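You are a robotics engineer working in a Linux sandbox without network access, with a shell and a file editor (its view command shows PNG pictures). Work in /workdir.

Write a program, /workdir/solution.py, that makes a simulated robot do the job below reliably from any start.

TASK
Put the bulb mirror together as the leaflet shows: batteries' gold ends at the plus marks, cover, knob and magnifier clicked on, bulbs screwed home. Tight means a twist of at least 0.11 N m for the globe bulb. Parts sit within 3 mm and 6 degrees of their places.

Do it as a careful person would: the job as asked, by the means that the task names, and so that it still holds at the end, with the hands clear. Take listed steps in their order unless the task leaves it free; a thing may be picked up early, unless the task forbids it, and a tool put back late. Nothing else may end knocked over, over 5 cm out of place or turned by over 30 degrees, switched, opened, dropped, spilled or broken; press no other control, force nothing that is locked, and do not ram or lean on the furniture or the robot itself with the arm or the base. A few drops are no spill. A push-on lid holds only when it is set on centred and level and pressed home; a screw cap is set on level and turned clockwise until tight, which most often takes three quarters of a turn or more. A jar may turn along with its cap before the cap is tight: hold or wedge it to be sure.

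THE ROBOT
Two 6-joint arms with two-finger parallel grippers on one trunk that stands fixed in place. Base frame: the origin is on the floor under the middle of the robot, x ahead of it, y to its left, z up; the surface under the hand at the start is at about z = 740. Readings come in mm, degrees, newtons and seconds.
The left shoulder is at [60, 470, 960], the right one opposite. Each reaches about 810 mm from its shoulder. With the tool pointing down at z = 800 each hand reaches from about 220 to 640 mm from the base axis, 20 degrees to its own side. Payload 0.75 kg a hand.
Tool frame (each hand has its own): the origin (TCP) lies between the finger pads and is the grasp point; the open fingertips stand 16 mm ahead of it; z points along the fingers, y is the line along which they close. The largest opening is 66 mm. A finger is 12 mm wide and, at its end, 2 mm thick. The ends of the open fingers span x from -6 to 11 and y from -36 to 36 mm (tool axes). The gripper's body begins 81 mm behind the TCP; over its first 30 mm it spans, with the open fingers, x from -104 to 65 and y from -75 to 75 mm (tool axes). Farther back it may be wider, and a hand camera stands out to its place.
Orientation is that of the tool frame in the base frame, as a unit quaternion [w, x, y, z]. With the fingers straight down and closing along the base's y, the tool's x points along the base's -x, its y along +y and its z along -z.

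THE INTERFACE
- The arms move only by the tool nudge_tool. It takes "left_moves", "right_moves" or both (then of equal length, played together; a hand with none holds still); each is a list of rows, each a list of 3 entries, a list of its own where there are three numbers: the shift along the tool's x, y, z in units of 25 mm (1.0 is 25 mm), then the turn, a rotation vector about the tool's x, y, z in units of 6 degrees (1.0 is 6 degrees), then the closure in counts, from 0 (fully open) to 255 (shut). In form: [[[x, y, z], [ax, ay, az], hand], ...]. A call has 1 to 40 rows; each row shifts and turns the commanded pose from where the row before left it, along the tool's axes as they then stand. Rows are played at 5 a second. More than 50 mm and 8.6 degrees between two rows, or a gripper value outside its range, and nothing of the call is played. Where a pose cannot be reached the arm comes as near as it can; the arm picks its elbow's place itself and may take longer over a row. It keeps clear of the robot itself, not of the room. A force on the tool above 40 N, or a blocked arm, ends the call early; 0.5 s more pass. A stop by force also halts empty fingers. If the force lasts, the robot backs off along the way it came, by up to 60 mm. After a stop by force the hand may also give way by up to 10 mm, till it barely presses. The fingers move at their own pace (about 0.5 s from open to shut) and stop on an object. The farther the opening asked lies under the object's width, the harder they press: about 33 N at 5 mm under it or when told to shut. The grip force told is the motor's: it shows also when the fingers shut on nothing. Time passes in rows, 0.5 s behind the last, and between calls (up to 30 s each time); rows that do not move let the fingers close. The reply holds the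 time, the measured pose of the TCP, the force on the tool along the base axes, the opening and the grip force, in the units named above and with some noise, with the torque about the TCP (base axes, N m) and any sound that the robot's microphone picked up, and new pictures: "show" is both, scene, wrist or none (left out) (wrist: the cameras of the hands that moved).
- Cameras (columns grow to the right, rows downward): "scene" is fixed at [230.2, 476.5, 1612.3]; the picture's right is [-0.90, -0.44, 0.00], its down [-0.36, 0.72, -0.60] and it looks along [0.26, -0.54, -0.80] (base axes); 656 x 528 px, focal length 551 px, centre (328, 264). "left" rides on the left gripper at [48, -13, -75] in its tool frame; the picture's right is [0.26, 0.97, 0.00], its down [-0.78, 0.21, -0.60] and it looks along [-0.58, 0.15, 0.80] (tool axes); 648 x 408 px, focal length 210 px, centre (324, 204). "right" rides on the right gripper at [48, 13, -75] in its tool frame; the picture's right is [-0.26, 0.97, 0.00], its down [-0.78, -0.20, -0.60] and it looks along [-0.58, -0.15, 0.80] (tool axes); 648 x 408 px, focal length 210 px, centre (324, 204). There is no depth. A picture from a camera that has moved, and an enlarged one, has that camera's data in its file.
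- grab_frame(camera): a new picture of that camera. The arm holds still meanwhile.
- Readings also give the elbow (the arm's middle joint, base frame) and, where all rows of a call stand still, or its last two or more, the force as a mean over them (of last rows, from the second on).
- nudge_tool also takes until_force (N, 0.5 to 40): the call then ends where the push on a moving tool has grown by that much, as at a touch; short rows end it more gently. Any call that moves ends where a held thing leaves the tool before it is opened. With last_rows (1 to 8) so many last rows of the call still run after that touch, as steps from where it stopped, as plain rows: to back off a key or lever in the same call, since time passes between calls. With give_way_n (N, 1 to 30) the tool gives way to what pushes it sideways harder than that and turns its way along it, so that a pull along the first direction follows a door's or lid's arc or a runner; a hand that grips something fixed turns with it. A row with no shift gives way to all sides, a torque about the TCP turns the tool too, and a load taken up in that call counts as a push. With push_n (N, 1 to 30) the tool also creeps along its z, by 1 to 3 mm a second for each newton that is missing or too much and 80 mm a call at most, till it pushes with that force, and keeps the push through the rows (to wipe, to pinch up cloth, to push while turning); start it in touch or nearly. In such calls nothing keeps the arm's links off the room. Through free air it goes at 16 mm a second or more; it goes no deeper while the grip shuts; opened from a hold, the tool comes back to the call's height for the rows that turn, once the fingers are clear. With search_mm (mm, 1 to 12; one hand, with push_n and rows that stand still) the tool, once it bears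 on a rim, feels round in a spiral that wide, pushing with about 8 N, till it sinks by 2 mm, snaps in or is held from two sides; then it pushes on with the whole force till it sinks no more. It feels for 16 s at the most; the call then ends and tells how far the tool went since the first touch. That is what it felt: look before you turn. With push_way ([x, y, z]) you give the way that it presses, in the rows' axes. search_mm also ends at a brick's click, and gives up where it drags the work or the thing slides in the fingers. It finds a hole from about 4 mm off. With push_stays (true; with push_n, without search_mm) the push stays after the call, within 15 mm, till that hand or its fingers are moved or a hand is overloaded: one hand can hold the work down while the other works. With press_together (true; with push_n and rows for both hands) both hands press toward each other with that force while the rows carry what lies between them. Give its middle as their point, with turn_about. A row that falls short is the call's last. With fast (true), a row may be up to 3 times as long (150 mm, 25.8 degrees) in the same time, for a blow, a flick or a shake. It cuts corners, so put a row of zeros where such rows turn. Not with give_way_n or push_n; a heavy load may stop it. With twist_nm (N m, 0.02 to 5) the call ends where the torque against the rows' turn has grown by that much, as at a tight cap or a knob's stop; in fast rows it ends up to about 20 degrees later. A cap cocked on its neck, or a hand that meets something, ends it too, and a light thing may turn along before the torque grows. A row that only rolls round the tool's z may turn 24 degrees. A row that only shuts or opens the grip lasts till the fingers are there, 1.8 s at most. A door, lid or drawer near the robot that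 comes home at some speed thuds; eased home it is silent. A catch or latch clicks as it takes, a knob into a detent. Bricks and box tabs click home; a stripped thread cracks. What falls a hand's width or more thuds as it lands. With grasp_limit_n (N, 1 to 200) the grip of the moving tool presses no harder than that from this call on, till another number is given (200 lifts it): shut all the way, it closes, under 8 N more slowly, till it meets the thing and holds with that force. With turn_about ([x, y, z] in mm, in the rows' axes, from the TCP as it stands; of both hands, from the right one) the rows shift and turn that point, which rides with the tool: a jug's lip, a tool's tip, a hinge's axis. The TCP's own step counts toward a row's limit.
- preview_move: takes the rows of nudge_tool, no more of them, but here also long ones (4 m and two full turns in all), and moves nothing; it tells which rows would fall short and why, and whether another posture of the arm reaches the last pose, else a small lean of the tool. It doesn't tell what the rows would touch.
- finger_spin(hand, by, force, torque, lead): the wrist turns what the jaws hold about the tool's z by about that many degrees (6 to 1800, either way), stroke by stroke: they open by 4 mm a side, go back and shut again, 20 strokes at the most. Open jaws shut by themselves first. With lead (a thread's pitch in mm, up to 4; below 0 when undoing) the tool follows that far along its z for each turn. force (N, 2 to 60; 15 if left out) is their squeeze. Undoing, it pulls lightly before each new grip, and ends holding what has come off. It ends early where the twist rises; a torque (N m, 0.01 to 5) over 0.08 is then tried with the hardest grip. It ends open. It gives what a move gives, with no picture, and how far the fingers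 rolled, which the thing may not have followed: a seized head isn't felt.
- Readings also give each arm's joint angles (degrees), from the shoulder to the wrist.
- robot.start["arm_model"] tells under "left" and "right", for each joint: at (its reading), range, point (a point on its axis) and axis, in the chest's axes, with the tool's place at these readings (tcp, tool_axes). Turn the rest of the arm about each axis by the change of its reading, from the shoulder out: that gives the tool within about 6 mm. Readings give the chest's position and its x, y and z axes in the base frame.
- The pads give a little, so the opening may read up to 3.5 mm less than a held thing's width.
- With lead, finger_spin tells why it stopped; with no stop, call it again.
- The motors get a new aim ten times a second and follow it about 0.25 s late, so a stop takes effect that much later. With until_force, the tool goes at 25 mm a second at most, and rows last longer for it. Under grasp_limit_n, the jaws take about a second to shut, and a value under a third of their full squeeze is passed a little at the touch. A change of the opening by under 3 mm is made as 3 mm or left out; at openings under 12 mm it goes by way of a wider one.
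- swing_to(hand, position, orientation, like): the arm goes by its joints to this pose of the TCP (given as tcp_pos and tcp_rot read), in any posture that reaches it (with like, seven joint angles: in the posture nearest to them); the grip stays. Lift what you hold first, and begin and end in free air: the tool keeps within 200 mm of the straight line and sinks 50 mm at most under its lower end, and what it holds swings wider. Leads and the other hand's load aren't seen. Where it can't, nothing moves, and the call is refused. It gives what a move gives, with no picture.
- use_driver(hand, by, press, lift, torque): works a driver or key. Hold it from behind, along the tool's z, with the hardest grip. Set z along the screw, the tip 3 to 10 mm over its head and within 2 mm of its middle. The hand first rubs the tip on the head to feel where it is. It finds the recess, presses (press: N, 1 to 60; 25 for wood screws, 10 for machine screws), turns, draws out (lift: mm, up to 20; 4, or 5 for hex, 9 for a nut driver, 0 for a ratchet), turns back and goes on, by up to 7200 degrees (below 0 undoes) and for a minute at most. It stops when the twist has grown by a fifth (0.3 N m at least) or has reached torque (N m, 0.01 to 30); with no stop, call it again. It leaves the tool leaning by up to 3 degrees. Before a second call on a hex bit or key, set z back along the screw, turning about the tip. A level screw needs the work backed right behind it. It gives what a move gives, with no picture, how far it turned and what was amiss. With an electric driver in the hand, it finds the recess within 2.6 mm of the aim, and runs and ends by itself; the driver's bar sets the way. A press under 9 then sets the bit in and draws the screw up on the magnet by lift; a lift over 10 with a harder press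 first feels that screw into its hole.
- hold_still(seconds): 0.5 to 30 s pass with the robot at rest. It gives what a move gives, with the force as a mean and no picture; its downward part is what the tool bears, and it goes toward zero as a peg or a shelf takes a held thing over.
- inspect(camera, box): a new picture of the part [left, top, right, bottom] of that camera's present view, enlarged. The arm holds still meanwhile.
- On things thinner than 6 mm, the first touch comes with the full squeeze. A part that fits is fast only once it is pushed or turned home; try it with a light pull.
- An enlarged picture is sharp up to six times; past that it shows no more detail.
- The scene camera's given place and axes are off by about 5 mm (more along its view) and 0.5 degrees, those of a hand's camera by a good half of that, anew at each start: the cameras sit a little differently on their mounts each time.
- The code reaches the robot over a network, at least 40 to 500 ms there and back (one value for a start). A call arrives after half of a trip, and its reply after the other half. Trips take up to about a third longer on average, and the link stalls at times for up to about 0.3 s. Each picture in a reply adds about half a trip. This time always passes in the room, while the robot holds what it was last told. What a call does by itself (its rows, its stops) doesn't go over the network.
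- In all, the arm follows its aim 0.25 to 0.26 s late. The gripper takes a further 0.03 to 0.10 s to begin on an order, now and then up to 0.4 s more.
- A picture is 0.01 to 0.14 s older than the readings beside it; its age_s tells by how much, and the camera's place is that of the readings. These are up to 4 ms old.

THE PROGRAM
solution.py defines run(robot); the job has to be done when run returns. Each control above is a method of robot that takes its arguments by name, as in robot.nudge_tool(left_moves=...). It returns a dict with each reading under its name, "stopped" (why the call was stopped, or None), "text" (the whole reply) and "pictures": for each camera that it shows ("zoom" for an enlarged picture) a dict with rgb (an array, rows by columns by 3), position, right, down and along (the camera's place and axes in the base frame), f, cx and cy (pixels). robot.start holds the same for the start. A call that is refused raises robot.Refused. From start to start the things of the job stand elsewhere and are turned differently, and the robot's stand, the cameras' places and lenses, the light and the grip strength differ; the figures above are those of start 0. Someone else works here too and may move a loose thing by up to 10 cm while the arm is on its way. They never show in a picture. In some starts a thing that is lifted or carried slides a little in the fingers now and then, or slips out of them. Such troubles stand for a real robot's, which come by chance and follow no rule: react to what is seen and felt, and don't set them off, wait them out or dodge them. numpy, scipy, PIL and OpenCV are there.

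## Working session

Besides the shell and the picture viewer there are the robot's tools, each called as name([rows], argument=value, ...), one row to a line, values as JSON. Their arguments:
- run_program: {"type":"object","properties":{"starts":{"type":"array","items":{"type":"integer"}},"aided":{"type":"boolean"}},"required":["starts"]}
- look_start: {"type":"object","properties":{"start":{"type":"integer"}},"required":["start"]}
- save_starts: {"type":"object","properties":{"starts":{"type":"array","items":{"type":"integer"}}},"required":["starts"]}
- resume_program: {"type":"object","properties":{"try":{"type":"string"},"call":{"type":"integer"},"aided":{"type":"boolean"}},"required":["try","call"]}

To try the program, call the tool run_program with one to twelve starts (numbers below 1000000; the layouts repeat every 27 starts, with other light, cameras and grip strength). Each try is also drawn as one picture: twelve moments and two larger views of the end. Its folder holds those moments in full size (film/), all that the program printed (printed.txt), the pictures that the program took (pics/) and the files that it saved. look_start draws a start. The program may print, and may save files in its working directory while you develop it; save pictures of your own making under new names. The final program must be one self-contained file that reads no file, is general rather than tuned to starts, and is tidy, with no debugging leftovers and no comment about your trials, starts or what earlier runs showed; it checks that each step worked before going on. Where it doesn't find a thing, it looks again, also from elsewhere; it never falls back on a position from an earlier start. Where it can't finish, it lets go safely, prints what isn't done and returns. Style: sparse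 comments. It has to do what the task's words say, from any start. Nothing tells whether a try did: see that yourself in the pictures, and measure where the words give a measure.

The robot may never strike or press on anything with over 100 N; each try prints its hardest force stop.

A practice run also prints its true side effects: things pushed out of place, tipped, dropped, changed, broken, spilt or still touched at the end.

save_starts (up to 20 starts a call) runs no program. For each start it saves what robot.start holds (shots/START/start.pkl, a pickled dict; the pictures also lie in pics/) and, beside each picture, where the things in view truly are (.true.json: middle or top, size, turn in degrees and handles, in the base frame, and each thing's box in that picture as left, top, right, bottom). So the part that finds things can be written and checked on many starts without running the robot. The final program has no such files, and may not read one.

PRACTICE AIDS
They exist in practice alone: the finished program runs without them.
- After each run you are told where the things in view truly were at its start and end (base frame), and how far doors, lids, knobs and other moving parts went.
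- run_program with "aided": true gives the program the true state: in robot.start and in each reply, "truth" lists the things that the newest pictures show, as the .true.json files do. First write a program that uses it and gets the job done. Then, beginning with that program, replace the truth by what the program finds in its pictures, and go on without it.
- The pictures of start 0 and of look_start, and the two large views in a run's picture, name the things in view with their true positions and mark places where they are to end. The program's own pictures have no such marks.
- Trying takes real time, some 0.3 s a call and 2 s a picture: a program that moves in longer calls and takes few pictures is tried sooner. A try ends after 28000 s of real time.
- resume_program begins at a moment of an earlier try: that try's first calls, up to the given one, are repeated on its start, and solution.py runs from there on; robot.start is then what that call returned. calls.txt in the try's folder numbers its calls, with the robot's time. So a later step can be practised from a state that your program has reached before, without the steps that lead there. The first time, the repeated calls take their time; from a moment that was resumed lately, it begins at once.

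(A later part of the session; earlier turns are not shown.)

```bash
cd /workdir; cat src/a_geom.py src/d_arm.py
```

```text
"""Assembles the bulb mirror: batteries, cover, knob, magnifier, then the six bulbs."""
import math
import re

import cv2
import numpy as np
from numpy.linalg import inv, norm
from scipy.spatial.transform import Rotation

EX, EY, EZ = np.eye(3)
TABLE = 740.0
CHANCE = np.random.default_rng(0)


# ---------------------------------------------------------------- geometry (mm, degrees)

def rot(vector):
    vector = np.radians(np.asarray(vector, float))
    size = norm(vector, axis=-1)[..., None, None]
    cross = np.cross(np.eye(3), vector[..., None, :])
    return np.eye(3) + np.sinc(size / math.pi) * cross + np.sinc(size / math.tau) ** 2 / 2 * cross @ cross


def rotvec(matrix):
    return np.degrees(Rotation.from_matrix(matrix[..., :3, :3]).as_rotvec())


def pose(turn=np.eye(3), place=(0, 0, 0)):
    turn, place = np.asarray(turn, float), np.asarray(place, float)
    out = np.zeros(np.broadcast_shapes(turn.shape[:-2], place.shape[:-1]) + (4, 4))
    out[..., :3, :3], out[..., :3, 3], out[..., 3, 3] = turn, place, 1
    return out


def shift(*place):
    return pose(place=place[0] if len(place) == 1 else place)


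def moved(step):
    """The pose of a step: three turns, then three shifts."""
    step = np.asarray(step, float)
    return pose(rot(step[..., :3]), step[..., 3:])


def step_of(frame):
    return np.concatenate([rotvec(frame), frame[..., :3, 3]], -1)


def apply(frame, points):
    place = frame[..., None, :3, 3] if frame.ndim > 2 else frame[:3, 3]
    return np.asarray(points, float) @ frame[..., :3, :3].swapaxes(-1, -2) + place


def slopes_of(function, x, nudge=0.01):
    return np.column_stack([(function(x + d) - function(x - d)) / (2 * nudge) for d in nudge * np.eye(len(x))])


def unit(v):
    v = np.asarray(v, float)
    return v / np.maximum(norm(v, axis=-1, keepdims=True), 1e-9)


def angle(a, b):
    return np.degrees(np.arccos(np.clip((unit(a) * unit(b)).sum(-1), -1, 1)))


def wrap(degrees):
    return (degrees + 180) % 360 - 180


def heading(v):
    return np.degrees(np.arctan2(v[..., 1], v[..., 0]))


def swing(a, b):
    """The least rotation that takes direction a to direction b."""
    return rot(unit(np.cross(a, np.add(b, [1e-7, 2e-7, 0]))) * angle(a, b)[..., None])


def about(axis, degrees):
    return rot(np.multiply.outer(degrees, axis))


def flat(x, y, z, turn):
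    return pose(about(EZ, turn), [x, y, z])


# ---------------------------------------------------------------- the arms

UPPER_ARM, FOREARM, HAND = 305.9, 300.0, 199.75
OPENING = 66.0
# How far joint zeros, the shoulder's seat and the tool's seat may be off their readings.
ARM_DOUBT = np.array([1.2, 0.6, 0.7, 3, 1.5, 1.2, 0.3, 0.3, 0.3, 4, 3, 1.5, 0.3, 0.3, 0.3, 0.6, 0.6, 0.8])
JOINT_PLAY = np.array([0.04, 0.04, 0.06, 0.1, 0.1, 0.1])
FRICTION = np.array([0.15, 1.15, 0.4, 0.15, 0.27, 0.25])
STIFFNESS = np.array([2.3, 4.0, 3.0, 2.3, 2.3, 0.8])
SAG = np.array([0, 1.5, -0.3, 0, 0.03, 0])


class Trouble(Exception):
    pass


def forward(q):
    """Tool pose and elbow, seen from the shoulder, for swivel, shoulder, elbow, twist, bend and roll."""
    swivel = about(EZ, q[..., 0])
    elbow = UPPER_ARM * (swivel @ about(EY, q[..., 1]))[..., 2]
    forearm = swivel @ about(EY, q[..., 1] + 90 - q[..., 2])
    turn = forearm @ about(EX, q[..., 3]) @ about(EY, q[..., 4] + 90) @ about(EZ, q[..., 5])
    return pose(turn, elbow + FOREARM * forearm[..., 0] + HAND * turn[..., 2]), elbow


def backward(frame):
    wrist = frame[..., :3, 3] - HAND * frame[..., :3, 2]
    far = np.clip(norm(wrist, axis=-1), 50, UPPER_ARM + FOREARM - 0.1)
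    swivel = heading(wrist)
    elbow = np.degrees(np.arccos((UPPER_ARM ** 2 + FOREARM ** 2 - far ** 2) / (2 * UPPER_ARM * FOREARM)))
    shoulder = angle(wrist, EZ) - np.degrees(np.arccos((UPPER_ARM ** 2 + far ** 2 - FOREARM ** 2) / (2 * UPPER_ARM * far)))
    turn = (about(EZ, swivel) @ about(EY, shoulder + 90 - elbow)).swapaxes(-1, -2) @ frame[..., :3, :3]
    twist, bend = np.degrees(np.arctan2(turn[..., 1, 2], -turn[..., 2, 2])), angle(turn[..., 2], EX)
    roll = heading(((about(EX, twist) @ about(EY, bend + 90)).swapaxes(-1, -2) @ turn)[..., 0])
    return np.stack([swivel, shoulder, elbow, twist, bend, roll], -1)


def leeway(q):
    """Degrees left before the first joint comes to the end of its useful range."""
    low, high = np.array([-110, -25, 50, -110, 14, -170]), np.array([110, 80, 163, 110, 122, 170])
    return np.minimum(q - low, high - q).min(-1)


def between(a, b, count):
    shares = np.arange(1, count + 1)[:, None] / count
    return pose(a[:3, :3] @ rot(shares * rotvec(inv(a) @ b)), a[:3, 3] + shares * (b - a)[:3, 3])


class Arm:
    """One arm. Poses are true ones in the base frame; joints are as the motors read them."""

    def __init__(self, robot, side):
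        self.robot, self.side, self.reading = robot, side, dict(robot.start)
        self.sign = sign = 1 if side == "left" else -1
        self.shoulder = np.add(robot.start["arm_model"][side]["point"][1], robot.start["chest position"]).round()
        self.given_mount = pose([[0.2562 * sign, -0.7757, -0.5768], [0.9666, 0.2053 * sign, 0.1531 * sign],
                                 [0, -0.5968, 0.8024]], (48.2, -12.75 * sign, -74.8))
        self.mount = self.given_mount
        self.bias = self.read("tcp_pos") - self.shoulder - self.reported(robot.start["pictures"][side])[:3, 3]
        self.errors, self.calibrated = np.zeros(18), False
        self.lead = np.array([-SAG, FRICTION - SAG, -FRICTION - SAG])
        self.closure, self.load, self.clicked = 0, None, False
        self.note(robot.start)
        self.aim, self.aim_known = self.q, False

    def read(self, name):
        return np.array(self.reading[f"{self.side}_{name}"], float)

    def reported(self, picture):
        return shift(-self.shoulder) @ View.given(picture) @ inv(self.given_mount)

    def note(self, reply):
        self.reading.update(reply)
        w, *xyz = self.read("tcp_rot")
        tool = pose(Rotation.from_quat([*xyz, w]).as_matrix(), self.read("tcp_pos") - self.bias - self.shoulder)

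        def misfit(q):
            frame, elbow = forward(q)
            return np.r_[step_of(inv(tool) @ frame) * [2, 2, 2, 1, 1, 1], elbow + self.shoulder - self.read("elbow")]

        q = backward(tool)
        for _ in range(2):
            q = q - np.linalg.lstsq(slopes_of(misfit, q), misfit(q), rcond=1e-3)[0]
        self.q, self.width = q, float(self.read("width"))

    def call(self, control, **arguments):
        reply = getattr(self.robot, control)(**arguments)
        self.note(reply)
        self.clicked |= bool(re.search("heard:.*(snap|click)", reply["text"]))
        if reply["stopped"] or "out of reach" in reply["text"]:
            self.forget_aim()
        if self.load and self.width < self.load.kind.width - 6:
            lost, self.load = self.load, None
            raise Trouble(f"the {lost.kind.name} slipped out of the {self.side} hand")
        return reply

    def nudge(self, rows, **options):
        return self.call("nudge_tool", **{self.side + "_moves": rows}, **options)

    def still(self, count):
        return [[[0, 0, 0], [0, 0, 0], self.closure]] * count

    def frame_at(self, q, errors=None):
        errors = self.errors if errors is None else errors
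        return shift(self.shoulder) @ moved(errors[6:12]) @ forward(q + errors[:6])[0] @ moved(errors[12:])

    def joints_for(self, frame):
        seat = shift(self.shoulder) @ moved(self.errors[6:12])
        return backward(inv(seat) @ frame @ inv(moved(self.errors[12:]))) - self.errors[:6]

    @property
    def frame(self):
        return self.frame_at(self.q)

    def pointing(self, place, way, roll=0):
        """The tool pose at this place whose z points this way, with the wrist at this roll."""
        frame = pose(swing(EZ, way), place)
        return frame @ pose(about(EZ, roll - self.joints_for(frame)[..., 5]))

    def command(self, aims, rest=0, **options):
        """Plays the motors' aims as rows. A stop ends it."""
        rows = []
        for aim in aims:
            for count in range(1, 60):
                frames = forward(np.linspace(self.aim, aim, count + 1))[0]
                steps = step_of(inv(frames[:-1]) @ frames[1:])
                if norm(steps[:, :3], axis=1).max() < 8.4 and norm(steps[:, 3:], axis=1).max() < 48:
                    break
            rows += [[(step[3:] / 25).tolist(), (step[:3] / 6).tolist(), self.closure] for step in steps]
            self.aim = aim
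        rows += self.still(rest)
        show = options.pop("show", "none")
        while True:
            part, rows = rows[:40], rows[40:]
            reply = self.nudge(part, show="none" if rows else show, **options)
            if reply["stopped"] or not rows:
                return reply

    def roll(self, degrees, pace=24, rest=0, **options):
        count = math.ceil(abs(degrees) / pace)
        self.aim = self.aim + [0, 0, 0, 0, 0, degrees]
        return self.nudge([[[0, 0, 0], [0, 0, degrees / count / 6], self.closure]] * count + self.still(rest), **options)

    def forget_aim(self):
        self.aim, self.aim_known = self.q, False

    def renew_aim(self):
        """In free air, makes the commanded pose a known one again."""
        if not self.aim_known:
            frame = forward(self.q - SAG)[0]
            x, y, z, w = Rotation.from_matrix(frame[:3, :3]).as_quat()
            try:
                self.call("swing_to", hand=self.side, position=(frame[:3, 3] + self.shoulder).tolist(), orientation=[w, x, y, z])
            except self.robot.Refused:
                return
            self.aim, self.aim_known = backward(frame), True

    def follow(self, path, learn=True, ahead=0, **options):
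        """Follows a path of joint angles, aiming ahead of each joint by what friction holds it back."""
        mark, way, aims, each = self.q, np.zeros(6, int), [], np.arange(6)
        for q in path:
            moves = abs(q - mark) > 0.09
            way, mark = np.where(moves, np.sign(q - mark), way).astype(int), np.where(moves, q, mark)
            aims.append(q + self.lead[way, each])
        reply = self.command(np.array(aims) + ahead, **options)
        if learn and self.aim_known:
            self.lead[way, each] += abs(way) * np.clip(0.45 * (path[-1] - self.q), -0.3, 0.3)
            usual = np.outer([0, 1, -1], FRICTION) - SAG
            self.lead = np.clip(self.lead, usual - FRICTION - 0.25, usual + FRICTION + 0.25)
        return reply

    def line(self, start, goal, pace):
        step = step_of(inv(start) @ goal)
        frames = between(start, goal, int(max(norm(step[3:]) / pace, norm(step[:3]) / 5)) + 1)
        if norm(step[3:]) > 6:
            frames = np.concatenate([frames[:-1], between([start, *frames][-2], goal, 4)[[1, 2, 3]]])
        return list(self.joints_for(frames))

    def go(self, goal, pace=20, **options):
        return self.follow(self.line(self.frame, goal, pace), **options)

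    def rise(self, mm, **options):
        reply = self.go(shift(0, 0, mm) @ self.frame, learn=False, **options)
        self.renew_aim()
        return reply

    def travel(self, goal, relief, **options):
        """Rises clear of what stands in the way, swings over and comes straight down on the goal."""
        if not self.aim_known:
            self.rise(25)
        start, q = self.frame, self.joints_for(goal)
        count = int(max(abs(q - self.q).max() / 7, norm((goal - start)[:3, 3]) / 32)) + 1
        frames = self.frame_at(np.linspace(self.q, q, count + 1))
        points = hand_skin(self.width)
        if self.load:
            points = np.vstack([points, apply(self.load.pose, self.load.kind.hull[::7])])
        lifts = relief.depths(frames, points, np.maximum(relief.wide, TABLE + 28))[0] + (18 if self.load else 24)
        heights = frames[:, 2, 3] + np.clip(lifts, 0, 200)
        heights = np.minimum(np.maximum.accumulate(heights), np.maximum.accumulate(heights[::-1])[::-1])
        frames[:, 2, 3] = np.maximum.reduce([heights, np.r_[heights[1:], 0], np.r_[0, heights[:-1]]])
        path = self.line(start, frames[0], 25) if frames[0, 2, 3] > start[2, 3] + 1 else []
        path += list(self.joints_for(frames[1:]))
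        path += self.line(frames[-1], goal, 20) if frames[-1, 2, 3] > goal[2, 3] + 1 else []
        reply = self.follow(path, learn=False, **options)
        if reply["stopped"]:
            raise Trouble(f"the {self.side} arm was stopped on its way: {reply['stopped']}")
        return reply

    def settle(self, goal, point=(0, 0, 0), within=0.8, tries=5):
        """Brings a point of the tool to where the goal has it; the height matters less."""
        for _ in range(tries):
            miss = apply(self.frame, point) - apply(goal, point)
            if norm(miss * [1, 1, 0.4]) < within and norm(rotvec(inv(goal) @ self.frame)) < 1.2:
                return
            self.go(goal)

    def torques(self, q, point, force):
        return np.degrees(force @ slopes_of(lambda x: apply(self.frame_at(x), point), q)) / 1000

    def bear(self, frame, point, force, **options):
        """Leans straight down with this force on what is under a point of the tool."""
        q = self.joints_for(frame)
        torque = self.torques(q, point, -force * EZ)
        return self.command([q - SAG + FRICTION * np.tanh(2 * torque) + torque / STIFFNESS], **options)

    def relax(self):
        self.follow([self.q], learn=False)

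    def grip(self, opening, **options):
        self.closure = int(round(255 * (1 - np.clip(opening, 0, OPENING) / OPENING)))
        return self.nudge(self.still(1), **options)

    def let_go(self, opening):
        self.load = None
        self.grip(opening)
```

```bash
cd /workdir; cat src/g_plan.py src/f_bench.py
```

```text
# ---------------------------------------------------------------- planning

DOWN = np.diag([-1.0, 1, -1])
FINGERTIP = np.array([2.9, 0, 16.7])
LOOSE_FIT = 9.0  # a bulb stands this much higher before it is screwed in
HOPELESS = 99.0


def holds(kind, leans, flip=0):
    """The part's poses in the tool's frame, with the tool leaning about its closing line."""
    leans = np.asarray(leans, float)
    places = np.tile(kind.contact, leans.shape + (1,))
    if kind is not BULB:
        tip = FINGERTIP[2] - kind.contact[2] - 4 * abs(np.sin(np.radians(leans)))
        places[..., 2] = FINGERTIP[2] - tip / np.cos(np.radians(leans))
    return pose((about(EZ, flip) @ DOWN @ about(EY, leans)).swapaxes(-1, -2), places)


ROUND = pose(about(EZ, np.arange(0, 360, 10)))
# The poses of a part that look alike, and the ways to hold it.
TWINS = {BATTERY: pose(about(EX, [0, -8, 8, -16, 16])), COVER: ROUND[::18], KNOB: ROUND, MAGNIFIER: ROUND, BULB: ROUND}
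HOLDS = {BATTERY: np.vstack([holds(BATTERY, range(-40, 41, 5), flip) for flip in (0, 180)]),
         COVER: holds(COVER, range(-44, 45, 4)), KNOB: holds(KNOB, range(-44, 13, 4)),
         MAGNIFIER: holds(MAGNIFIER, range(-44, 13, 4)),
         BULB: np.vstack([holds(BULB, range(-124, 125, 8 if skew else 4)) @ pose(about(EX, skew)) for skew in (0, -18, 18, -36, 36)])}


def gape(kind):
    return min(kind.width + 17, OPENING)


def effort(arm, frames, relief, opening):
    """How awkward each tool pose is: stretched, leaning or close to things."""
    q = arm.joints_for(frames)
    room = np.minimum(leeway(q), leeway(arm.joints_for(shift(0, 0, 40) @ frames)) + 4)
    tilt = angle(frames[..., :3, 2], -EZ)
    cost = 2 * ramp(room, 12, 0) ** 2 + 2.5 * ramp(q[..., 2], 120, 163) ** 2 + (tilt / 45) ** 2 + (q[..., 5] / 300) ** 2
    usable = room > 0
    cost = np.where(usable, cost, HOPELESS)
    if usable.any():
        close, near, wide = relief.depths(frames[usable], hand_skin(opening), relief.close, relief.near, relief.wide)
        cost[usable] += 5 * ramp(close, -1, 5) + 1.5 * ramp(near, -2, 4) + 0.7 * ramp(wide, -2, 8) + HOPELESS * (close > 6)
    return cost


def best_grasps(arm, kind, frame, ways, relief, opening, shunned=(), most_bank=0.5):
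    """For each way of holding a part at this pose, the least effort and its tool pose."""
    frames = frame @ TWINS[kind][:, None] @ inv(ways)
    bank = abs(frames[..., 2, 1])
    usable = (bank < most_bank) & (frames[..., 2, 2] < -0.4)
    cost = np.full(bank.shape, HOPELESS)
    if usable.any():
        cost[usable] = effort(arm, frames[usable], relief, opening) + (bank[usable] / 0.3) ** 2
    for grasp in shunned:
        cost += 2 * ramp(np.einsum("...ij,ij", frames[..., :3, :3], grasp[:3, :3]), 2.5, 3)
    twin, each = cost.argmin(0), np.arange(len(ways))
    return cost[twin, each], frames[twin, each]


def slide(places, pins, pulls, steps=16):
    """The mirror's way, as x, y and turn, when it is pulled by a pin at these offsets from its middle."""
    way = [places]
    for _ in range(steps):
        turn = np.degrees(np.cross(pins, pulls / steps)[:, 2] / (127 ** 2 + (pins ** 2).sum(1)))
        turned = np.einsum("nij,nj->ni", about(EZ, turn), pins)
        way.append(way[-1] + pulls / steps + pins - turned + np.outer(turn, EZ))
        pins = turned
    return np.stack(way, 1)


def mirror_poses(places):
    return pose(about(EZ, places[..., 2]), places * [1, 1, 0] + MIRROR_TOP * EZ)


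class Planner:
    def __init__(self, bench):
        self.bench, self.rig = bench, bench.rig

    def entry(self, seat):
        return shift(0, 0, LOOSE_FIT * (seat.kind is BULB)) @ self.rig.mirror @ seat.pose

    def fitting(self, arm, seat, ways, relief):
        cost, frames = best_grasps(arm, seat.kind, self.entry(seat), ways, relief, seat.kind.width + 10)
        if seat.kind is BULB:  # the camera has to see the cap, and the socket from above
            cost = cost + 20 * ramp(-ways[:, 0, 2], 0.42, 0.25) + 4 * ramp(-ways[:, 2, 2], 0.72, 0.45)
        return cost, frames

    def free_spots(self, kind, relief, count=80):
        """Poses in which a part could be laid on the bare table."""
        places = CHANCE.uniform([self.bench.edge, -640, TABLE], [620, 500, TABLE], (20000, 3))
        turns = about(EZ, CHANCE.uniform(0, 360, len(places))) @ about(EY, (LYING + 3) * (kind is BULB))
        spots = pose(turns, places + kind.rest * EZ)
        points = apply(spots, kind.hull[::len(kind.hull) // 36])
        room = Relief.under(self.clearance(relief), points).min(1)
        safe = (room > 12) & (points[..., 0].min(1) > self.bench.edge + (40 if kind is BULB else 12))
        stretch = self.stretch(places)
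        odds = safe * ramp(room, 8, 30) * (np.exp(-np.maximum(stretch.max(0) - 560, 0) / 45) + 0.01 * ramp(stretch.min(0), 560, 450))
        return CHANCE.choice(spots, count, p=odds / odds.sum())

    @staticmethod
    def clearance(relief):
        return FINE * cv2.distanceTransform((relief.close < TABLE + 2).astype("u1"), cv2.DIST_L2, 5)

    def stretch(self, points):
        return np.array([norm((points - arm.shoulder)[..., :2], axis=-1) for arm in self.rig.arms])

    def relays(self, seat, relief):
        """Spots on the table, the effort of reaching each with either arm and each hold, and the effort from there on."""
        kind, spots = seat.kind, self.free_spots(seat.kind, relief)
        reach = {arm: np.array([best_grasps(arm, kind, spot, HOLDS[kind], relief, gape(kind), most_bank=0.2)[0] for spot in spots])
                 for arm in self.rig.arms}
        onward = np.min([(reach[arm] + self.fitting(arm, seat, HOLDS[kind], relief)[0]).min(1) for arm in reach], axis=0)
        return spots, reach, onward + 1.5

    def pickup(self, seat, parts, arms, relay_above=6):
        """The least effort for filling this seat, with its arm, part and grasp. The part may have to be laid down on its way."""
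        kind, relief = seat.kind, self.bench.relief()
        onward = {arm: self.fitting(arm, seat, HOLDS[kind], relief)[0] for arm in arms}
        later = [self.entry(other)[:3, 3] for step in self.bench.steps if seat not in step
                 for other in step if other.kind is kind and not other.filled]
        grasps = []
        for part in parts:
            around = self.bench.relief(but=part)
            for arm in arms:
                cost, frames = best_grasps(arm, kind, upright(part), HOLDS[kind], around, gape(kind), part.failed_grasps)
                if later:  # better left for the other row
                    cost += 3 * ramp(norm(part.place - self.entry(seat)[:3, 3]) - norm(part.place - np.mean(later, axis=0)), -100, 200)
                grasps.append((part, arm, cost, frames))
        if min((cost + onward[arm]).min() for _, arm, cost, _ in grasps) > relay_above:
            _, reach, rest = self.relays(seat, relief)
            onward = {arm: np.minimum(onward[arm], (reach[arm] + rest[:, None]).min(0)) for arm in arms}
        part, arm, cost, frames = min(grasps, key=lambda entry: (entry[2] + onward[entry[1]]).min())
        cost = cost + onward[arm]
        return cost.min(), arm, part, frames[cost.argmin()]

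    def laying(self, arm, seat=None):
        """Where to lay the held part down: the effort, with all that follows till it is seated, and the tool pose."""
        kind, relief = arm.load.kind, self.bench.relief()
        spots, _, rest = self.relays(seat, relief) if seat else (self.free_spots(kind, relief), None, 0)
        costs, frames = zip(*[best_grasps(arm, kind, spot, arm.load.pose[None], relief, gape(kind)) for spot in spots])
        costs = np.ravel(costs) + np.minimum(rest, 50)
        return costs.min(), frames[costs.argmin()][0]

    def screwing(self, seat):
        """The arm and the way of the tool's z for turning a bulb."""
        centre, relief, choices = self.entry(seat)[:3, 3] - 4 * EZ, self.bench.relief(but=seat), []
        for arm in self.rig.arms:
            bearings = heading(centre - arm.shoulder) + np.array([0, -25, 25])
            ways = (about(EZ, bearings)[:, None] @ about(EY, -np.arange(0, 29, 2)) @ -EZ).reshape(-1, 3)
            frames = np.stack([arm.pointing(centre, ways, roll) for roll in range(-120, 121, 30)]) @ shift(0, 0, -8)
            cost = effort(arm, frames, relief, 46).max(0) + (angle(ways, -EZ) / 14) ** 2
            choices.append((cost.min(), arm, ways[cost.argmin()]))
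        cost, arm, way = min(choices, key=lambda choice: choice[0])
        if cost >= HOPELESS:
            raise Trouble(f"{seat.name} is out of reach")
        return arm, way

    def discomfort(self, places, step):
        """How far the open seats would be from the shoulders with the mirror at these places."""
        frames, total = mirror_poses(places), 0
        for seat in self.bench.seats:
            if not seat.done:
                points = apply(frames, seat.pose[None, :3, 3])[:, 0]
                cost = (np.maximum(self.stretch(points) - (565 if seat.kind is BULB else 530), 0) / 65) ** 2
                parts = np.array([part.place for part in self.bench.loose if part.kind is seat.kind])
                if seat.kind is not BULB and len(parts):
                    cost += 2.2 * ramp(self.stretch(parts), 600, 700).mean(1)[:, None]
                cost = cost.min(0)
                total += (1.0 if seat in step else 0.45) * (cost + 4 * np.maximum(cost - 1.7, 0))
        return total

    def pulls(self, place, count, clearance):
        """Random pulls at the free sockets that the arms can make and that take the mirror into nothing."""
        sockets = np.array([seat.pose[:3, 3] + BULB_TIP for seat in self.bench.seats if seat.kind is BULB and not seat.filled])
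        mirror = mirror_poses(place)
        pins = apply(mirror, CHANCE.choice(sockets, count)) + KNOB.rest * EZ
        sides = (self.stretch(pins) + CHANCE.normal(0, 40, (2, count))).argmin(0)
        outward = (pins - np.array([arm.shoulder for arm in self.rig.arms])[sides]) * [1, 1, 0]
        leans = np.degrees(np.arcsin(ramp(norm(outward, axis=1) + CHANCE.uniform(0, 35, count), 555, 755)))
        spins = heading(outward) + CHANCE.uniform(-1, 1, count) * np.where(leans > 10, 30, 80)
        grasps = pose(about(EZ, spins), pins) @ inv(holds(KNOB, -np.minimum(leans, 52)))
        pulls = about(EZ, CHANCE.uniform(0, 360, count)) @ EX * CHANCE.uniform(15, 230, (count, 1))
        ways = slide(np.tile(place, (count, 1)), (pins - mirror[:3, 3]) * [1, 1, 0], pulls)
        frames = mirror_poses(ways)
        tools = frames @ (inv(mirror) @ grasps)[:, None]
        room = np.array([leeway(arm.joints_for(tools[:, ::4])).min(1) for arm in self.rig.arms])[sides, np.arange(count)]
        rims = apply(frames, BODY_EDGE[0][::3])
        gaps, overhang = Relief.under(clearance, rims), self.bench.edge - rims[..., 0].min(2)
        good = (room > 3) & (gaps >= np.minimum(gaps[:, :1] - 3, 12)).all((1, 2)) & (abs(ways[:, -1, 2] - place[2]) < 50)
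        good &= (overhang <= np.maximum(overhang[:, :1], 55)).all(1) & (ways[..., 0] >= min(place[0], self.bench.edge + 105)).all(1)
        parts = np.array([part.place for part in self.bench.loose] + [np.zeros(3)])
        beyond = np.maximum(abs(apply(inv(frames[:, -1]), parts)[..., :2]) - [150, 118], 0)
        cost = 0.9 + norm(pulls, axis=1) / 600 + (leans / 60) ** 2 + 0.4 * ramp(overhang[:, -1], 10, 55)
        cost += ramp(norm(beyond, axis=2), 55, 20).sum(1) + 0.5 * ramp(gaps[:, -1].min(1), 20, 5)
        return sides[good], tools[good], ways[good, -1], cost[good]

    def first_pulls(self, step):
        """Pulls that can be made now, best first, as (cost, cost with the discomfort after it, (arm, tool poses, end))."""
        relief, table = self.bench.relief(), self.bench.relief(mirror=False)
        sides, tools, ends, costs = self.pulls(self.rig.state[Rig.MIRROR], 3000, self.clearance(table))
        if not len(ends):
            return []
        points = hand_skin(gape(KNOB))
        clear = (relief.depths(tools[:, 0], points, relief.near)[0] < 0) & (table.depths(tools[:, ::4], points, table.wide)[0] < -8).all(1)
        totals = costs + self.discomfort(ends, step)
        return [(costs[n], totals[n], (self.rig.arms[sides[n]], tools[n], ends[n])) for n in np.argsort(totals) if clear[n]]

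    def pull_into_reach(self, step):
        """The first of up to two pulls that bring the seats well into reach, if that is worth it."""
        best, choice = self.discomfort(self.rig.state[None, Rig.MIRROR], step)[0], None
        if best < 1.5 or not self.bench.wanted(BULB):
            return None
        ranked, clearance = self.first_pulls(step), self.clearance(self.bench.relief(mirror=False))
        for cost, total, pull in ranked[:15] + ranked[15::max(1, len(ranked) // 25)]:
            _, _, further, more = self.pulls(pull[2], 300, clearance)
            total = min([total, *(cost + more + self.discomfort(further, step))]) + 0.03 * (total - ranked[0][1])
            if total < best:
                best, choice = total, pull
        return choice

    def pull_aside(self, step, seat, parts, present):
        """A pull after which this seat is clearly easier to fill than it is now."""
        ranked, place = self.first_pulls(step), self.rig.state[Rig.MIRROR].copy()
        best, choice = min(present, 40) - 3, None
        for cost, total, pull in ranked[:len(ranked) // 2:max(1, len(ranked) // 24)]:
            self.rig.state[Rig.MIRROR] = pull[2]
            total = self.pickup(seat, parts, self.rig.arms, 9)[0] + 0.7 * cost + 0.3 * total
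            if total < best:
                best, choice = total, pull
        self.rig.state[Rig.MIRROR] = place
        return choice

    def lookout(self, arm):
        """The pose from which the hand's camera would show most of what is not yet well seen, and that gain."""
        view, count = self.rig.blank_view(arm), 150
        places = CHANCE.uniform([300, -100, 940], [500, 480, 1040], (count, 3)) * [1, arm.sign, 1]
        frames = arm.pointing(places, unit(CHANCE.normal(0, 0.15, (count, 3)) - EZ), CHANCE.uniform(-120, 120, count))
        frames = frames[leeway(arm.joints_for(frames)) > 3]
        cells, known = GROUND[::4, ::4], self.bench.sharpness[::4, ::4]
        weight = np.where(WORKPLACE[::4, ::4], 1, 0.3) * (self.stretch(cells).min(0) < 800) * (cells[..., 0] > 280)
        gains = []
        for frame in frames:
            view.frame = frame @ arm.mount
            gains.append((weight * np.maximum(np.minimum(Bench.sharpness_in(view, cells), 0.45) - known, 0)).sum() / 0.45 / weight.sum())
        return max(gains), frames[np.argmax(gains)]


def upright(part):
    return part.pose if part.kind is BULB else pose(swing(part.pose[:3, 2], EZ) @ part.pose[:3, :3], part.place)


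# ---------------------------------------------------------------- what lies where

FINE = CELL / 2


def disc(mm, cell=CELL):
    return cv2.getStructuringElement(cv2.MORPH_ELLIPSE, (2 * round(mm / cell) + 1,) * 2)


def fine_cells(points):
    return (points[..., :2] - GROUND[0, 0, :2]) / FINE + 0.5


class Relief:
    """The height of everything on the table, to keep the hands and their loads clear of it."""

    def __init__(self, solids, strange):
        slices = []
        for points in solids:
            levels = np.linspace(points[:, 2].min(), points[:, 2].max(), 7)
            slices += [(top, points[points[:, 2] >= low]) for low, top in zip(levels, levels[1:])]
        heights = np.full(2 * np.array(strange.shape), TABLE, "f4")
        for top, points in sorted(slices, key=lambda entry: entry[0]):
            cv2.fillConvexPoly(heights, cv2.convexHull((16 * fine_cells(points)[:, ::-1]).astype("i4")), top, shift=4)
        self.close = np.maximum(heights, np.kron(strange, np.ones((2, 2), "f4")))
        self.close[-1], self.close[:, [0, -1]] = 2000, 2000
        self.near, self.wide = (cv2.dilate(self.close, disc(mm, FINE)) for mm in (5, 14))

    @staticmethod
    def under(heights, points):
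        i, j = np.moveaxis(np.clip(fine_cells(points) + 0.5, 0, np.array(heights.shape) - 1).astype(int), -1, 0)
        return heights[i, j]

    def depths(self, frames, points, *maps):
        """How far the lowest of these points would be under each map's surface, at each pose."""
        placed = apply(frames.astype("f4"), points)
        return [(self.under(heights, placed) - placed[..., 2]).max(-1) for heights in maps]


class Part:
    def __init__(self, kind, frame, blur=1.0):
        self.kind, self.pose, self.blur = kind, frame, blur
        self.failed_grasps = []

    @property
    def place(self):
        return self.pose[:3, 3]


class Seat:
    """Where a part belongs, in the mirror's frame."""

    def __init__(self, name, kind, place):
        self.name, self.kind, self.pose = name, kind, shift(place)
        self.filled = self.clicked = self.done = False
        self.arm, self.tool, self.presses = None, None, 0


def leaflet_steps():
    def bulbs(side, sockets):
        return [Seat(f"{side} bulb {n + 1}", BULB, socket - BULB_TIP) for n, socket in enumerate(sockets)]

    return [[Seat(f"battery {n + 1}", BATTERY, bay + 10 * EZ) for n, bay in enumerate(BAYS)],
            [Seat("cover", COVER, np.mean(BAYS, axis=0) + COVER.rest * EZ)],
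            [Seat("knob", KNOB, KNOB_PEG + (KNOB.rest + 0.5) * EZ)],
            [Seat("magnifier", MAGNIFIER, MAGNIFIER_PEG + (MAGNIFIER.rest + 1) * EZ)],
            bulbs("left", LEFT_SOCKETS), bulbs("right", RIGHT_SOCKETS)]


class Bench:
    """What the pictures have shown of the table and the things on it."""

    def __init__(self, rig):
        self.rig, self.steps, self.loose, self.charted = rig, leaflet_steps(), [], False
        self.seats = sum(self.steps, [])
        self.bare, self.teal, self.sharpness = np.zeros((3,) + GROUND.shape[:2], "f4")
        self.trays, self.edge, self.strange = [], GROUND[0, 0, 0], np.full(GROUND.shape[:2], TABLE + 92, "f4")

    def wanted(self, kind):
        return sum(seat.kind is kind and not seat.filled for seat in self.seats)

    def fitted_pieces(self, but=None):
        return [apply(self.rig.mirror @ seat.pose, points) for seat in self.seats
                if seat.filled and seat is not but for points, _ in seat.kind.pieces]

    def mirror_pieces(self, but=None):
        return [apply(self.rig.mirror, points) for points in MIRROR_PIECES] + self.fitted_pieces(but)

    def on_mirror(self, points, margin=0):
        return (abs(apply(inv(self.rig.mirror), points)[..., :2]) < np.add([150, 118], margin)).all(-1)

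    def floor_under(self, place):
        if self.on_mirror(place):
            return MIRROR_TOP
        return TABLE + 5 * any(cv2.pointPolygonTest(tray, tuple(place[:2]), False) > 0 for tray in self.trays)

    def relief(self, but=None, mirror=True):
        solids = [apply(part.pose, points) for part in self.loose if part is not but for points, _ in part.kind.pieces]
        for tray in self.trays:
            outer = np.column_stack([tray, np.full(4, TABLE + 10)])
            inner = outer + 5 * unit(outer.mean(0) - outer)
            solids += [outer - 5 * EZ] + [np.vstack([outer[[k - 1, k]], inner[[k - 1, k]]]) for k in range(4)]
        return Relief(solids + (self.mirror_pieces(but) if mirror else []), self.strange)

    @staticmethod
    def sharpness_in(view, points):
        """Pixels to the mm with which a view shows the ground at these points."""
        rays = view.eye - points
        far = norm(rays, axis=-1)
        return view.sees(points) * min(view.f, 300) / far * (rays[..., 2] / far) ** 1.5

    def map_ground(self, view):
        """Notes where the table and the trays show."""
        pixels = view.project(GROUND + 3 * EZ)
        sharpness = self.sharpness_in(view, GROUND + 3 * EZ)
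        weight = sharpness ** 2 * (sharpness > 0.1)
        bare, teal = (view.read(view.layer(colour), pixels) for colour in ("ground", "tray"))
        self.bare = np.maximum(self.bare, np.maximum(bare * (weight > 0), self.on_mirror(GROUND, 10)))
        self.teal += weight * (2 * teal - bare)
        self.sharpness = np.maximum(self.sharpness, sharpness)
        teal = cv2.morphologyEx((self.teal > 0.01).astype("u1"), cv2.MORPH_OPEN, disc(5))
        shapes = cv2.findContours(cv2.morphologyEx(teal, cv2.MORPH_CLOSE, disc(10)), cv2.RETR_EXTERNAL, cv2.CHAIN_APPROX_NONE)[0]
        self.trays = [cv2.boxPoints(cv2.minAreaRect(GROUND[shape[:, 0, 1], shape[:, 0, 0], :2].astype("f4")))
                      for shape in shapes if cv2.contourArea(shape) * CELL ** 2 > 12000]

    def chart(self):
        """Finds the table's edge. Whatever large thing hides the table is strange, and taken as tall."""
        covered = 1 - cv2.morphologyEx((self.bare > 0.6).astype("u1"), cv2.MORPH_OPEN, disc(5))
        large = cv2.morphologyEx(covered, cv2.MORPH_OPEN, disc(40))
        table = cv2.morphologyEx(1 - large, cv2.MORPH_OPEN, disc(45))
        self.edge = np.percentile(GROUND[table.argmax(0), 0, 0][table.any(0) & (abs(GROUND[0, :, 1]) < 450)], 30)
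        strange = cv2.dilate(large * (GROUND[..., 0] > self.edge + 25).astype("u1"), disc(25)) * covered
        strange = cv2.morphologyEx(strange, cv2.MORPH_CLOSE, disc(25))
        inward = CELL * cv2.distanceTransform(strange, cv2.DIST_L2, 3)
        self.strange = cv2.dilate((strange * (TABLE + 92 + 2.6 * np.maximum(inward - 45, 0))).astype("f4"), disc(5))
        self.charted = True

    @staticmethod
    def is_gone(part, view):
        return agreement(view, [(0.6 * part.kind.hull, view.layer("ground"), 1)], part.pose) > 0.5

    def observe(self, view, on_mirror=False):
        """Brings the map and the list of loose parts up to date from a view."""
        background = view.layer("ground")
        view.hide_all(self.fitted_pieces() if on_mirror else self.mirror_pieces())
        if on_mirror:
            background = 1 - np.maximum.reduce([view.layer(colour) for colour in ("navy", "gold", "cream", "amber", "salmon")])
        else:
            self.map_ground(view)
        self.loose = [part for part in self.loose if not self.is_gone(part, view)]
        earlier = list(self.loose)
        for kind, frame, score in spot(view, [kind for kind in KINDS if self.wanted(kind)], self.floor_under, background):
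            new = Part(kind, frame, 1 / (view.scale(frame[:3, 3]) * unit(view.eye - frame[:3, 3])[2] * score ** 2))
            old = min(earlier, key=lambda part: norm(part.place - new.place), default=None)
            apart = norm((old.place - new.place)[:2]) if old else np.inf
            if apart > 16 + 3 * max(new.blur, old.blur if old else 0):
                self.loose.append(new)
                continue
            earlier.remove(old)
            if new.blur < 1.3 * old.blur or (apart > 6 * new.blur and old.kind is kind):
                old.kind, old.pose, old.blur = kind, frame, new.blur
        self.loose.sort(key=lambda part: part.blur)
        self.loose = [part for n, part in enumerate(self.loose)
                      if sum(other.kind is part.kind for other in self.loose[:n]) <= self.wanted(part.kind)]
```

```bash
cd /workdir; cat src/e_rig.py src/dev.py
```

```text
# ---------------------------------------------------------------- cameras and their calibration

def mount_by_fingers(arm, view):
    """The hand camera's true place, from where the fingers show in its picture."""
    points, ways = finger_edges(arm.width)
    tool = view.frame @ inv(arm.mount)
    dark = view.layer("dark")
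    marks = [apply(inv(tool), beside(view, apply(tool, points), ways @ tool[:3, :3].T, mm)) for mm in (-1, 1, -2.7, 3)]
    start = search(view, list(zip(marks, (dark, 1 - dark) * 2, (1, 1, 0.5, 0.5))), tool, (0.1, 0.1, 0.1, 3, 3, 3))

    def edges(_, frame):
        yield apply(frame, points), ways @ frame[:3, :3].T, ("dark", None, BRIGHTER)

    fit = Fit([view], edges, start, (0.25, 0.25, 0.25, 4, 4, 4), (4, 3, 2))
    return inv(fit.pose) @ view.frame, fit.share


class Rig:
    """Both arms and the cameras. Every look at the mirror also teaches how far their readings are off."""

    LEFT, RIGHT, SCENE, MIRROR = slice(0, 18), slice(18, 36), slice(36, 42), slice(42, 45)

    def __init__(self, robot):
        self.robot = robot
        self.left, self.right = self.arms = Arm(robot, "left"), Arm(robot, "right")
        self.state = np.zeros(45)
        self.left.errors, self.right.errors = self.state[self.LEFT], self.state[self.RIGHT]
        self.spread = spread_of(np.r_[ARM_DOUBT, ARM_DOUBT, 0.5, 0.5, 0.5, 5, 5, 7, 50, 50, 20])
        self.balance = {name: View(picture).table_colour() for name, picture in robot.start["pictures"].items()}

    def mirror_at(self, state):
        x, y, turn = state[self.MIRROR]
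        return flat(x, y, MIRROR_TOP, turn)

    @property
    def mirror(self):
        return self.mirror_at(self.state)

    def expect_mirror(self, frame, doubt):
        self.state[self.MIRROR] = *frame[:2, 3], heading(frame[:, 0])
        self.spread[self.MIRROR], self.spread[:, self.MIRROR] = 0, 0
        self.doubt_mirror(doubt)

    def doubt_mirror(self, mm):
        self.spread[self.MIRROR, self.MIRROR] += spread_of([mm, mm, mm / 2.5])

    def scene_view(self, picture):
        given = View.given(picture)
        view = View(picture, given @ moved(self.state[self.SCENE]), self.balance["scene"])
        view.frame_at, view.arm = lambda state: given @ moved(state[self.SCENE]), None
        for arm in self.arms:
            for piece in arm_pieces(arm):
                view.hide(piece)
        return view

    def hand_view(self, arm, picture, masked=True):
        q, part = backward(arm.reported(picture)), self.LEFT if arm is self.left else self.RIGHT
        view = View(picture, arm.frame_at(q) @ arm.mount, self.balance[arm.side])
        view.frame_at, view.arm, view.tool = lambda state: arm.frame_at(q, state[part]) @ arm.mount, arm, arm.frame_at(q)
        for piece in fingers(arm.width) if masked else ():
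            view.hide(apply(view.tool, piece))
        return view

    def look(self, arm, reply=None):
        reply = reply or arm.call("grab_frame", camera=arm.side)
        view = self.hand_view(arm, reply["pictures"][arm.side])
        if arm.load:
            hide_part(view, arm.load.kind, view.tool @ arm.load.pose, 5)
        return view

    def overview(self):
        return self.scene_view(self.robot.grab_frame(camera="scene")["pictures"]["scene"])

    def zoom(self, arm, points, most=6):
        """An enlarged picture that holds these points, from a hand's camera or, with no arm, the scene's."""
        name = arm.side if arm else "scene"
        whole = View(self.robot.start["pictures"][name], arm.frame @ arm.mount if arm else None)
        pixels, size = whole.project(points), np.array([whole.width, whole.height])
        half = size / 2 * np.clip((np.ptp(pixels, axis=0) / size).max(), 1 / most, 1)
        middle = np.clip((pixels.min(0) + pixels.max(0)) / 2, half, size - half)
        window = [int(v) for v in np.r_[middle - half, middle + half].round()]
        picture = self.robot.inspect(camera=name, box=window)["pictures"]["zoom"]
        return self.hand_view(arm, picture) if arm else self.scene_view(picture)

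    def fit_mirror(self, view, least=0.72):
        """Fits the mirror in a view and learns from it. Gives its pose as this view has it, or None."""
        def misfit(state, seen):
            return step_of(inv(seen) @ inv(view.frame_at(state)) @ self.mirror_at(state))

        def foresee(state, seen):
            slopes = slopes_of(lambda x: misfit(x, seen), state)
            play = np.r_[JOINT_PLAY, np.zeros(12), JOINT_PLAY, np.zeros(21)]
            return slopes, slopes @ spread_of(play) @ slopes.T + spread_of([0.05, 0.05, 0.05, 0.2, 0.2, 0.2])

        slopes, noise = foresee(self.state, inv(view.frame) @ self.mirror)
        slack = 2 * (slopes @ self.spread @ slopes.T + noise) + spread_of([0.3, 0.3, 0.3, 1, 1, 1])
        fit = Fit([view], mirror_edges, self.mirror, slack)
        for _ in range(3):
            if fit.share < 0.87:
                start = search(view, mirror_probes(view), self.mirror, slack)
                fit = max(fit, Fit([view], mirror_edges, self.mirror, slack, start=start), key=lambda f: f.share)
        view.fit = fit
        if fit.share < least or fit.hits < 40:
            return None
        seen, state = inv(view.frame) @ fit.pose, self.state
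        for _ in range(3):
            slopes, noise = foresee(state, seen)
            gain = self.spread @ slopes.T @ inv(slopes @ self.spread @ slopes.T + noise + inv(fit.firmness))
            state = self.state + gain @ (slopes @ (state - self.state) - misfit(state, seen))
        self.state[:] = state
        self.spread -= gain @ slopes @ self.spread
        view.frame = view.frame_at(state)
        if view.arm:
            view.tool = view.frame @ inv(view.arm.mount)
        return view.frame @ seen

    def parking_place(self, arm):
        """Where the arm hides least of the table from the scene camera."""
        view, choices = View(self.robot.start["pictures"]["scene"]), []
        for place in box((200, 280), arm.sign * np.array([330, 420, 510]), (940, 1020)):
            goal = arm.pointing(place, -EZ)
            view.free[:] = 1
            for piece in arm_pieces(arm, arm.joints_for(goal)):
                view.hide(piece)
            if leeway(arm.joints_for(goal)) > 0:
                choices.append((view.sees(GROUND[WORKPLACE]).mean() + abs(place[1]) * 1e-5, goal))
        return max(choices, key=lambda choice: choice[0])[1]

    def blank_view(self, arm):
        """What the hand's camera sees past its fingers, in the tool's frame."""
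        view = View(self.robot.start["pictures"][arm.side], arm.mount)
        for piece in fingers(OPENING):
            view.hide(piece, 6)
        return view

    def viewpoints(self, arm, marks, distance, roll=0, rolls=120):
        """Poses from which the hand's camera sees these points from about this far, with the fault of each."""
        count, middle, view = 800, marks.mean(0), self.blank_view(arm)
        outward = np.outer(CHANCE.uniform(0, 1.1, count) ** 2, unit((middle - arm.shoulder) * [1, 1, 0]))
        ways = unit(CHANCE.normal(0, 0.2, (count, 3)) * [1, 1, 0] + outward - EZ)
        turns = arm.pointing(middle, ways, roll + CHANCE.uniform(-rolls, rolls, count))[:, :3, :3]
        spots = view.eye + distance * unit(view.ray(CHANCE.uniform([240, 50], [410, 180], (count, 2))))
        frames = pose(turns, middle) @ shift(-spots)
        joints = arm.joints_for(frames)
        fault = 3 * (1 - view.sees(apply(inv(frames), marks)).mean(1)) + angle(ways, -EZ) / 100
        fault += angle((frames @ arm.mount)[:, :3, 3] - middle, EZ) / 60 + abs(joints - arm.q).max(1) / 600
        return frames, fault + 9 * (leeway(joints) < 3)


WORKPLACE = (abs(GROUND[..., 0] - 540) < 230) & (abs(GROUND[..., 1] + 100) < 540)


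def arm_pieces(arm, q=None):
    """Convex pieces that together hold the arm."""
    q = arm.q if q is None else q
    tool, elbow = arm.frame_at(q), arm.shoulder + forward(q)[1]
    wrist, ball = apply(tool, -HAND * EZ), 55 * np.vstack([np.eye(3), -np.eye(3), box(*[(-0.6, 0.6)] * 3)])
    return [np.vstack([arm.shoulder + 1.3 * ball, elbow + ball]), np.vstack([elbow + ball, wrist + ball]),
            apply(tool, box((-104, 70), (-75, 75), (-170, -70))), apply(tool, box((-20, 20), (-50, 50), (-70, 17)))]


# ---- development harness (not part of the final program)
import pickle, time, traceback, sys, builtins
np.set_printoptions(precision=1, suppress=True, linewidth=220)
_LOG = open('log.txt', 'w')
def log(*a):
    _LOG.write(re.sub(r' +', ' ', f'[{DEV["n"]} {DEV["t"]:.0f}] ' + ' '.join(map(str, a))).replace('[ ', '[') + '\n'); _LOG.flush()
def print(*a):
    log('PRINT', *a); DEV['prints'] += 1
    if DEV['prints'] < 4 or 'again' not in str(a[0]): builtins.print(*a)
DEV = dict(n=0, t=0, rec=[], truth=[], views=[], prints=0, job=None, act='')
class Spy:
    def __init__(s, robot): s.start = robot.start; DEV['truth'] = robot.start.get('truth', [])
    @property
    def Refused(s): return _ROBOT.Refused
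    def __getattr__(s, name):
        if name.startswith('__'): raise AttributeError(name)
        def f(**k):
            try: r = getattr(_ROBOT, name)(**k)
            finally: DEV['n'] += 1
            DEV['t'] = r.get('time_s', DEV['t'])
            if r.get('truth') and r.get('pictures'): DEV['truth'] = r['truth']
            DEV['rec'].append((DEV['n'], name, k, {a: b for a, b in r.items() if a not in ('pictures', 'truth')}))
            extra = [l for l in r.get('text', '').split('\n') if not l.startswith(('left_', 'right_', 'time_s', 'chest', 'left joints', 'right joints', 'stops so far')) and name not in ('inspect', 'grab_frame')]
            if extra and any(extra): log(' text:', name, ' | '.join(extra).replace('; the commanded pose is now the measured one', '')[:260])
            return r
        return f
def keep(tag, view, **more):
    DEV['views'].append(dict(tag=tag, act=DEV['act'], n=DEV['n'], rgb=cv2.imencode('.png', view.raw)[1], frame=view.frame.copy(), f=view.f, centre=view.centre, balance=view.balance,
        free=cv2.imencode('.png', (view.free * 255).astype('u1'))[1], tool=getattr(view, 'tool', None), side=view.arm.side if getattr(view, 'arm', None) else 'scene',
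        width=view.arm.width if getattr(view, 'arm', None) else None, truth=DEV['truth'], **more))
def dump():
    pickle.dump({k: v for k, v in DEV.items() if k != 'job'}, open('dev.pkl', 'wb'))
def truth(name): return [t for t in DEV['truth'] if name == t['name']]
TRUE_NAME = dict(battery='battery', cover='battery cover', knob='dimmer knob', magnifier='round magnifier', bulb='globe bulb')
def true_miss(kind, T):
    c = apply(T, {BULB: (0, 0, -11.5), COVER: (0, 0, -3), KNOB: (0, 0, -2), MAGNIFIER: (0, 0, -4)}.get(kind, (0, 0, 0)))
    t = min(truth(TRUE_NAME[kind.name]), key=lambda t: norm(t['centre'] - c), default=None)
    return 'no truth' if t is None else f"true-est {t['centre'] - c} tilt {t['tilt']}/{angle(T[:3, 2], EZ):.0f}"
def wrap_method(cls, name):
    def deco(f):
        orig = getattr(cls, name); setattr(cls, name, lambda self, *a, **k: f(orig, self, *a, **k))
    return deco
@wrap_method(Rig, 'fit_mirror')
def _(orig, self, view, *a, **k):
    before = self.mirror.copy(); frame0 = view.frame.copy()
    out = orig(self, view, *a, **k); t = truth('bulb mirror')
    log(' mirror', view.arm.side[0] if view.arm else 'scene', 'share %.2f hits %d' % (view.fit.share, view.fit.hits), 'innov', step_of(inv(before) @ view.fit.pose),
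        'M', self.state[42:], 'true', [*t[0]['centre'][:2], t[0]['yaw']] if t else '')
    keep('mirror', view, mirror=self.mirror if out is None else out, fit=view.fit.pose, share=view.fit.share, frame0=frame0)
    return out
@wrap_method(Rig, 'zoom')
def _(orig, self, *a, **k):
    DEV['zoom'] = v = orig(self, *a, **k); return v
@wrap_method(Job, 'close_fit')
def _(orig, self, arm, kind, guess, slack, *a, **k):
    fit, tool = orig(self, arm, kind, guess, slack, *a, **k); v = DEV.pop('zoom')
    keep('part', v, kind=kind.name, guess=guess, slack=slack, fit=fit.pose, share=fit.share, held=bool(arm.load))
    log(' fit', kind.name, 'held' if arm.load else '', 'share %.2f hits %d' % (fit.share, fit.hits), 'change', step_of(inv(guess) @ fit.pose), true_miss(kind, fit.pose))
    return fit, tool
@wrap_method(Bench, 'observe')
def _(orig, self, view, *a, **k):
    keep('observe', view, mirror=self.rig.mirror); orig(self, view, *a, **k)
    log(' loose', ' '.join(f'{p.kind.name[:2]}({p.place[0]:.0f},{p.place[1]:.0f})' for p in self.loose))
@wrap_method(Planner, 'pickup')
def _(orig, self, seat, parts, arms, *a):
    r = orig(self, seat, parts, arms, *a)
    if not a: log(' pickup', seat.name, 'cost %.1f' % r[0], r[1].side, r[2].place, 'tilt %.0f' % angle(r[3][:3, 2], -EZ), 'q', r[1].joints_for(r[3]).round())
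    return r
def status(arm, ref, tag='', point=(0, 0, 0)):
    log(' ' + tag, 'off', apply(arm.frame, point) - apply(ref, point), 'F', arm.read('wrist_force'), 'w', arm.width)
@wrap_method(Arm, 'bear')
def _(orig, self, frame, point, force, **k):
    DEV['seat_z'] = z = apply(self.frame, point)[2]; r = orig(self, frame, point, force, **k); status(self, frame, f'bear{force} from z {z:.1f}', point); return r
@wrap_method(Arm, 'settle')
def _(orig, self, goal, point=(0, 0, 0), *a, **k):
    n = DEV['n']; orig(self, goal, point, *a, **k)
    if DEV['act'] != 'screw_home': status(self, goal, f'settle x{DEV["n"] - n} z {apply(goal, point)[2]:.1f} elbow {self.q[2]:.0f} tilt {angle(goal[:3, 2], -EZ):.0f}', point)
@wrap_method(Arm, 'roll')
def _(orig, self, degrees, *a, **k):
    q = self.q[5]; r = orig(self, degrees, *a, **k)
    if 'twist_nm' in k: log(' rolled %.0f of %.0f' % (self.q[5] - q, degrees), 'twist %.2f' % (-self.read('wrist_torque') @ self.frame[:3, 2]), 'g', self.read('finger_force'), 'tilt %.0f' % angle(self.frame[:3, 2], -EZ))
    return r
for _name in ('find_mirror', 'calibrate', 'survey', 'search_mirror_top', 'pull_mirror', 'fetch', 'lay_down', 'insert', 'press_home', 'screw_home'):
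    @wrap_method(Job, _name)
    def _(orig, self, *a, _name=_name, **k):
        DEV['act'] = _name
        log(_name.upper(), *[getattr(x, 'name', None) or getattr(x, 'side', None) or (x if np.shape(x) == (3,) and _name == 'pull_mirror' else '') for x in a if not isinstance(x, list)])
        return orig(self, *a, **k)
class _P(pickle.Pickler):
    def persistent_id(self, o):
        if isinstance(o, Kind): return ('kind', o.name)
        if isinstance(o, type) and o.__name__ in ('Job', 'Rig', 'Arm', 'Bench', 'Planner', 'Part', 'Seat', 'Spy'): return ('class', o.__name__)
        if isinstance(o, Spy): return ('spy', '')
class _U(pickle.Unpickler):
    def persistent_load(self, p):
        return {k.name: k for k in KINDS}[p[1]] if p[0] == 'kind' else _SPY if p[0] == 'spy' else globals()[p[1]]
def _shallow(o): return dict(cls=type(o).__name__, d=o.__dict__)
_P.reducer_override = lambda self, o: (object.__new__, (type(o),), o.__dict__) if type(o).__name__ in ('Job', 'Rig', 'Arm', 'Bench', 'Planner', 'Part', 'Seat') else NotImplemented
@wrap_method(Job, 'advance')
def _(orig, self, step):
    for arm in self.arms: arm.reading = {k: v for k, v in arm.reading.items() if k not in ('pictures', 'truth')}
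    with open(f'ck_{DEV["n"]}.pkl', 'wb') as f: _P(f).dump(self)
    if DEV.get('stop') and DEV['stop'](self): raise KeyboardInterrupt
    return orig(self, step)
def dev_run(robot, resume=None, stop=None, patch=None):
    global _ROBOT, _SPY
    _ROBOT, _SPY = robot, Spy(robot); DEV['stop'] = stop
    try:
        if resume:
            _SPY.start = pickle.load(open(f'/workdir/runs/{resume[0]}/start.pkl', 'rb'))
            job = _U(open(f'/workdir/runs/{resume[0]}/ck_{resume[1]}.pkl', 'rb')).load(); DEV['n'] = resume[1]
            job.rig.left.errors, job.rig.right.errors = job.rig.state[Rig.LEFT], job.rig.state[Rig.RIGHT]
        else: job = Job(_SPY)
        pickle.dump(_SPY.start, open('start.pkl', 'wb'))
        if patch: patch(job)
        job.work()
    except KeyboardInterrupt: log('STOPPED')
    except Exception: log(traceback.format_exc()); builtins.print(traceback.format_exc())
    DEV['stop'] = None; log('END'); dump()
```

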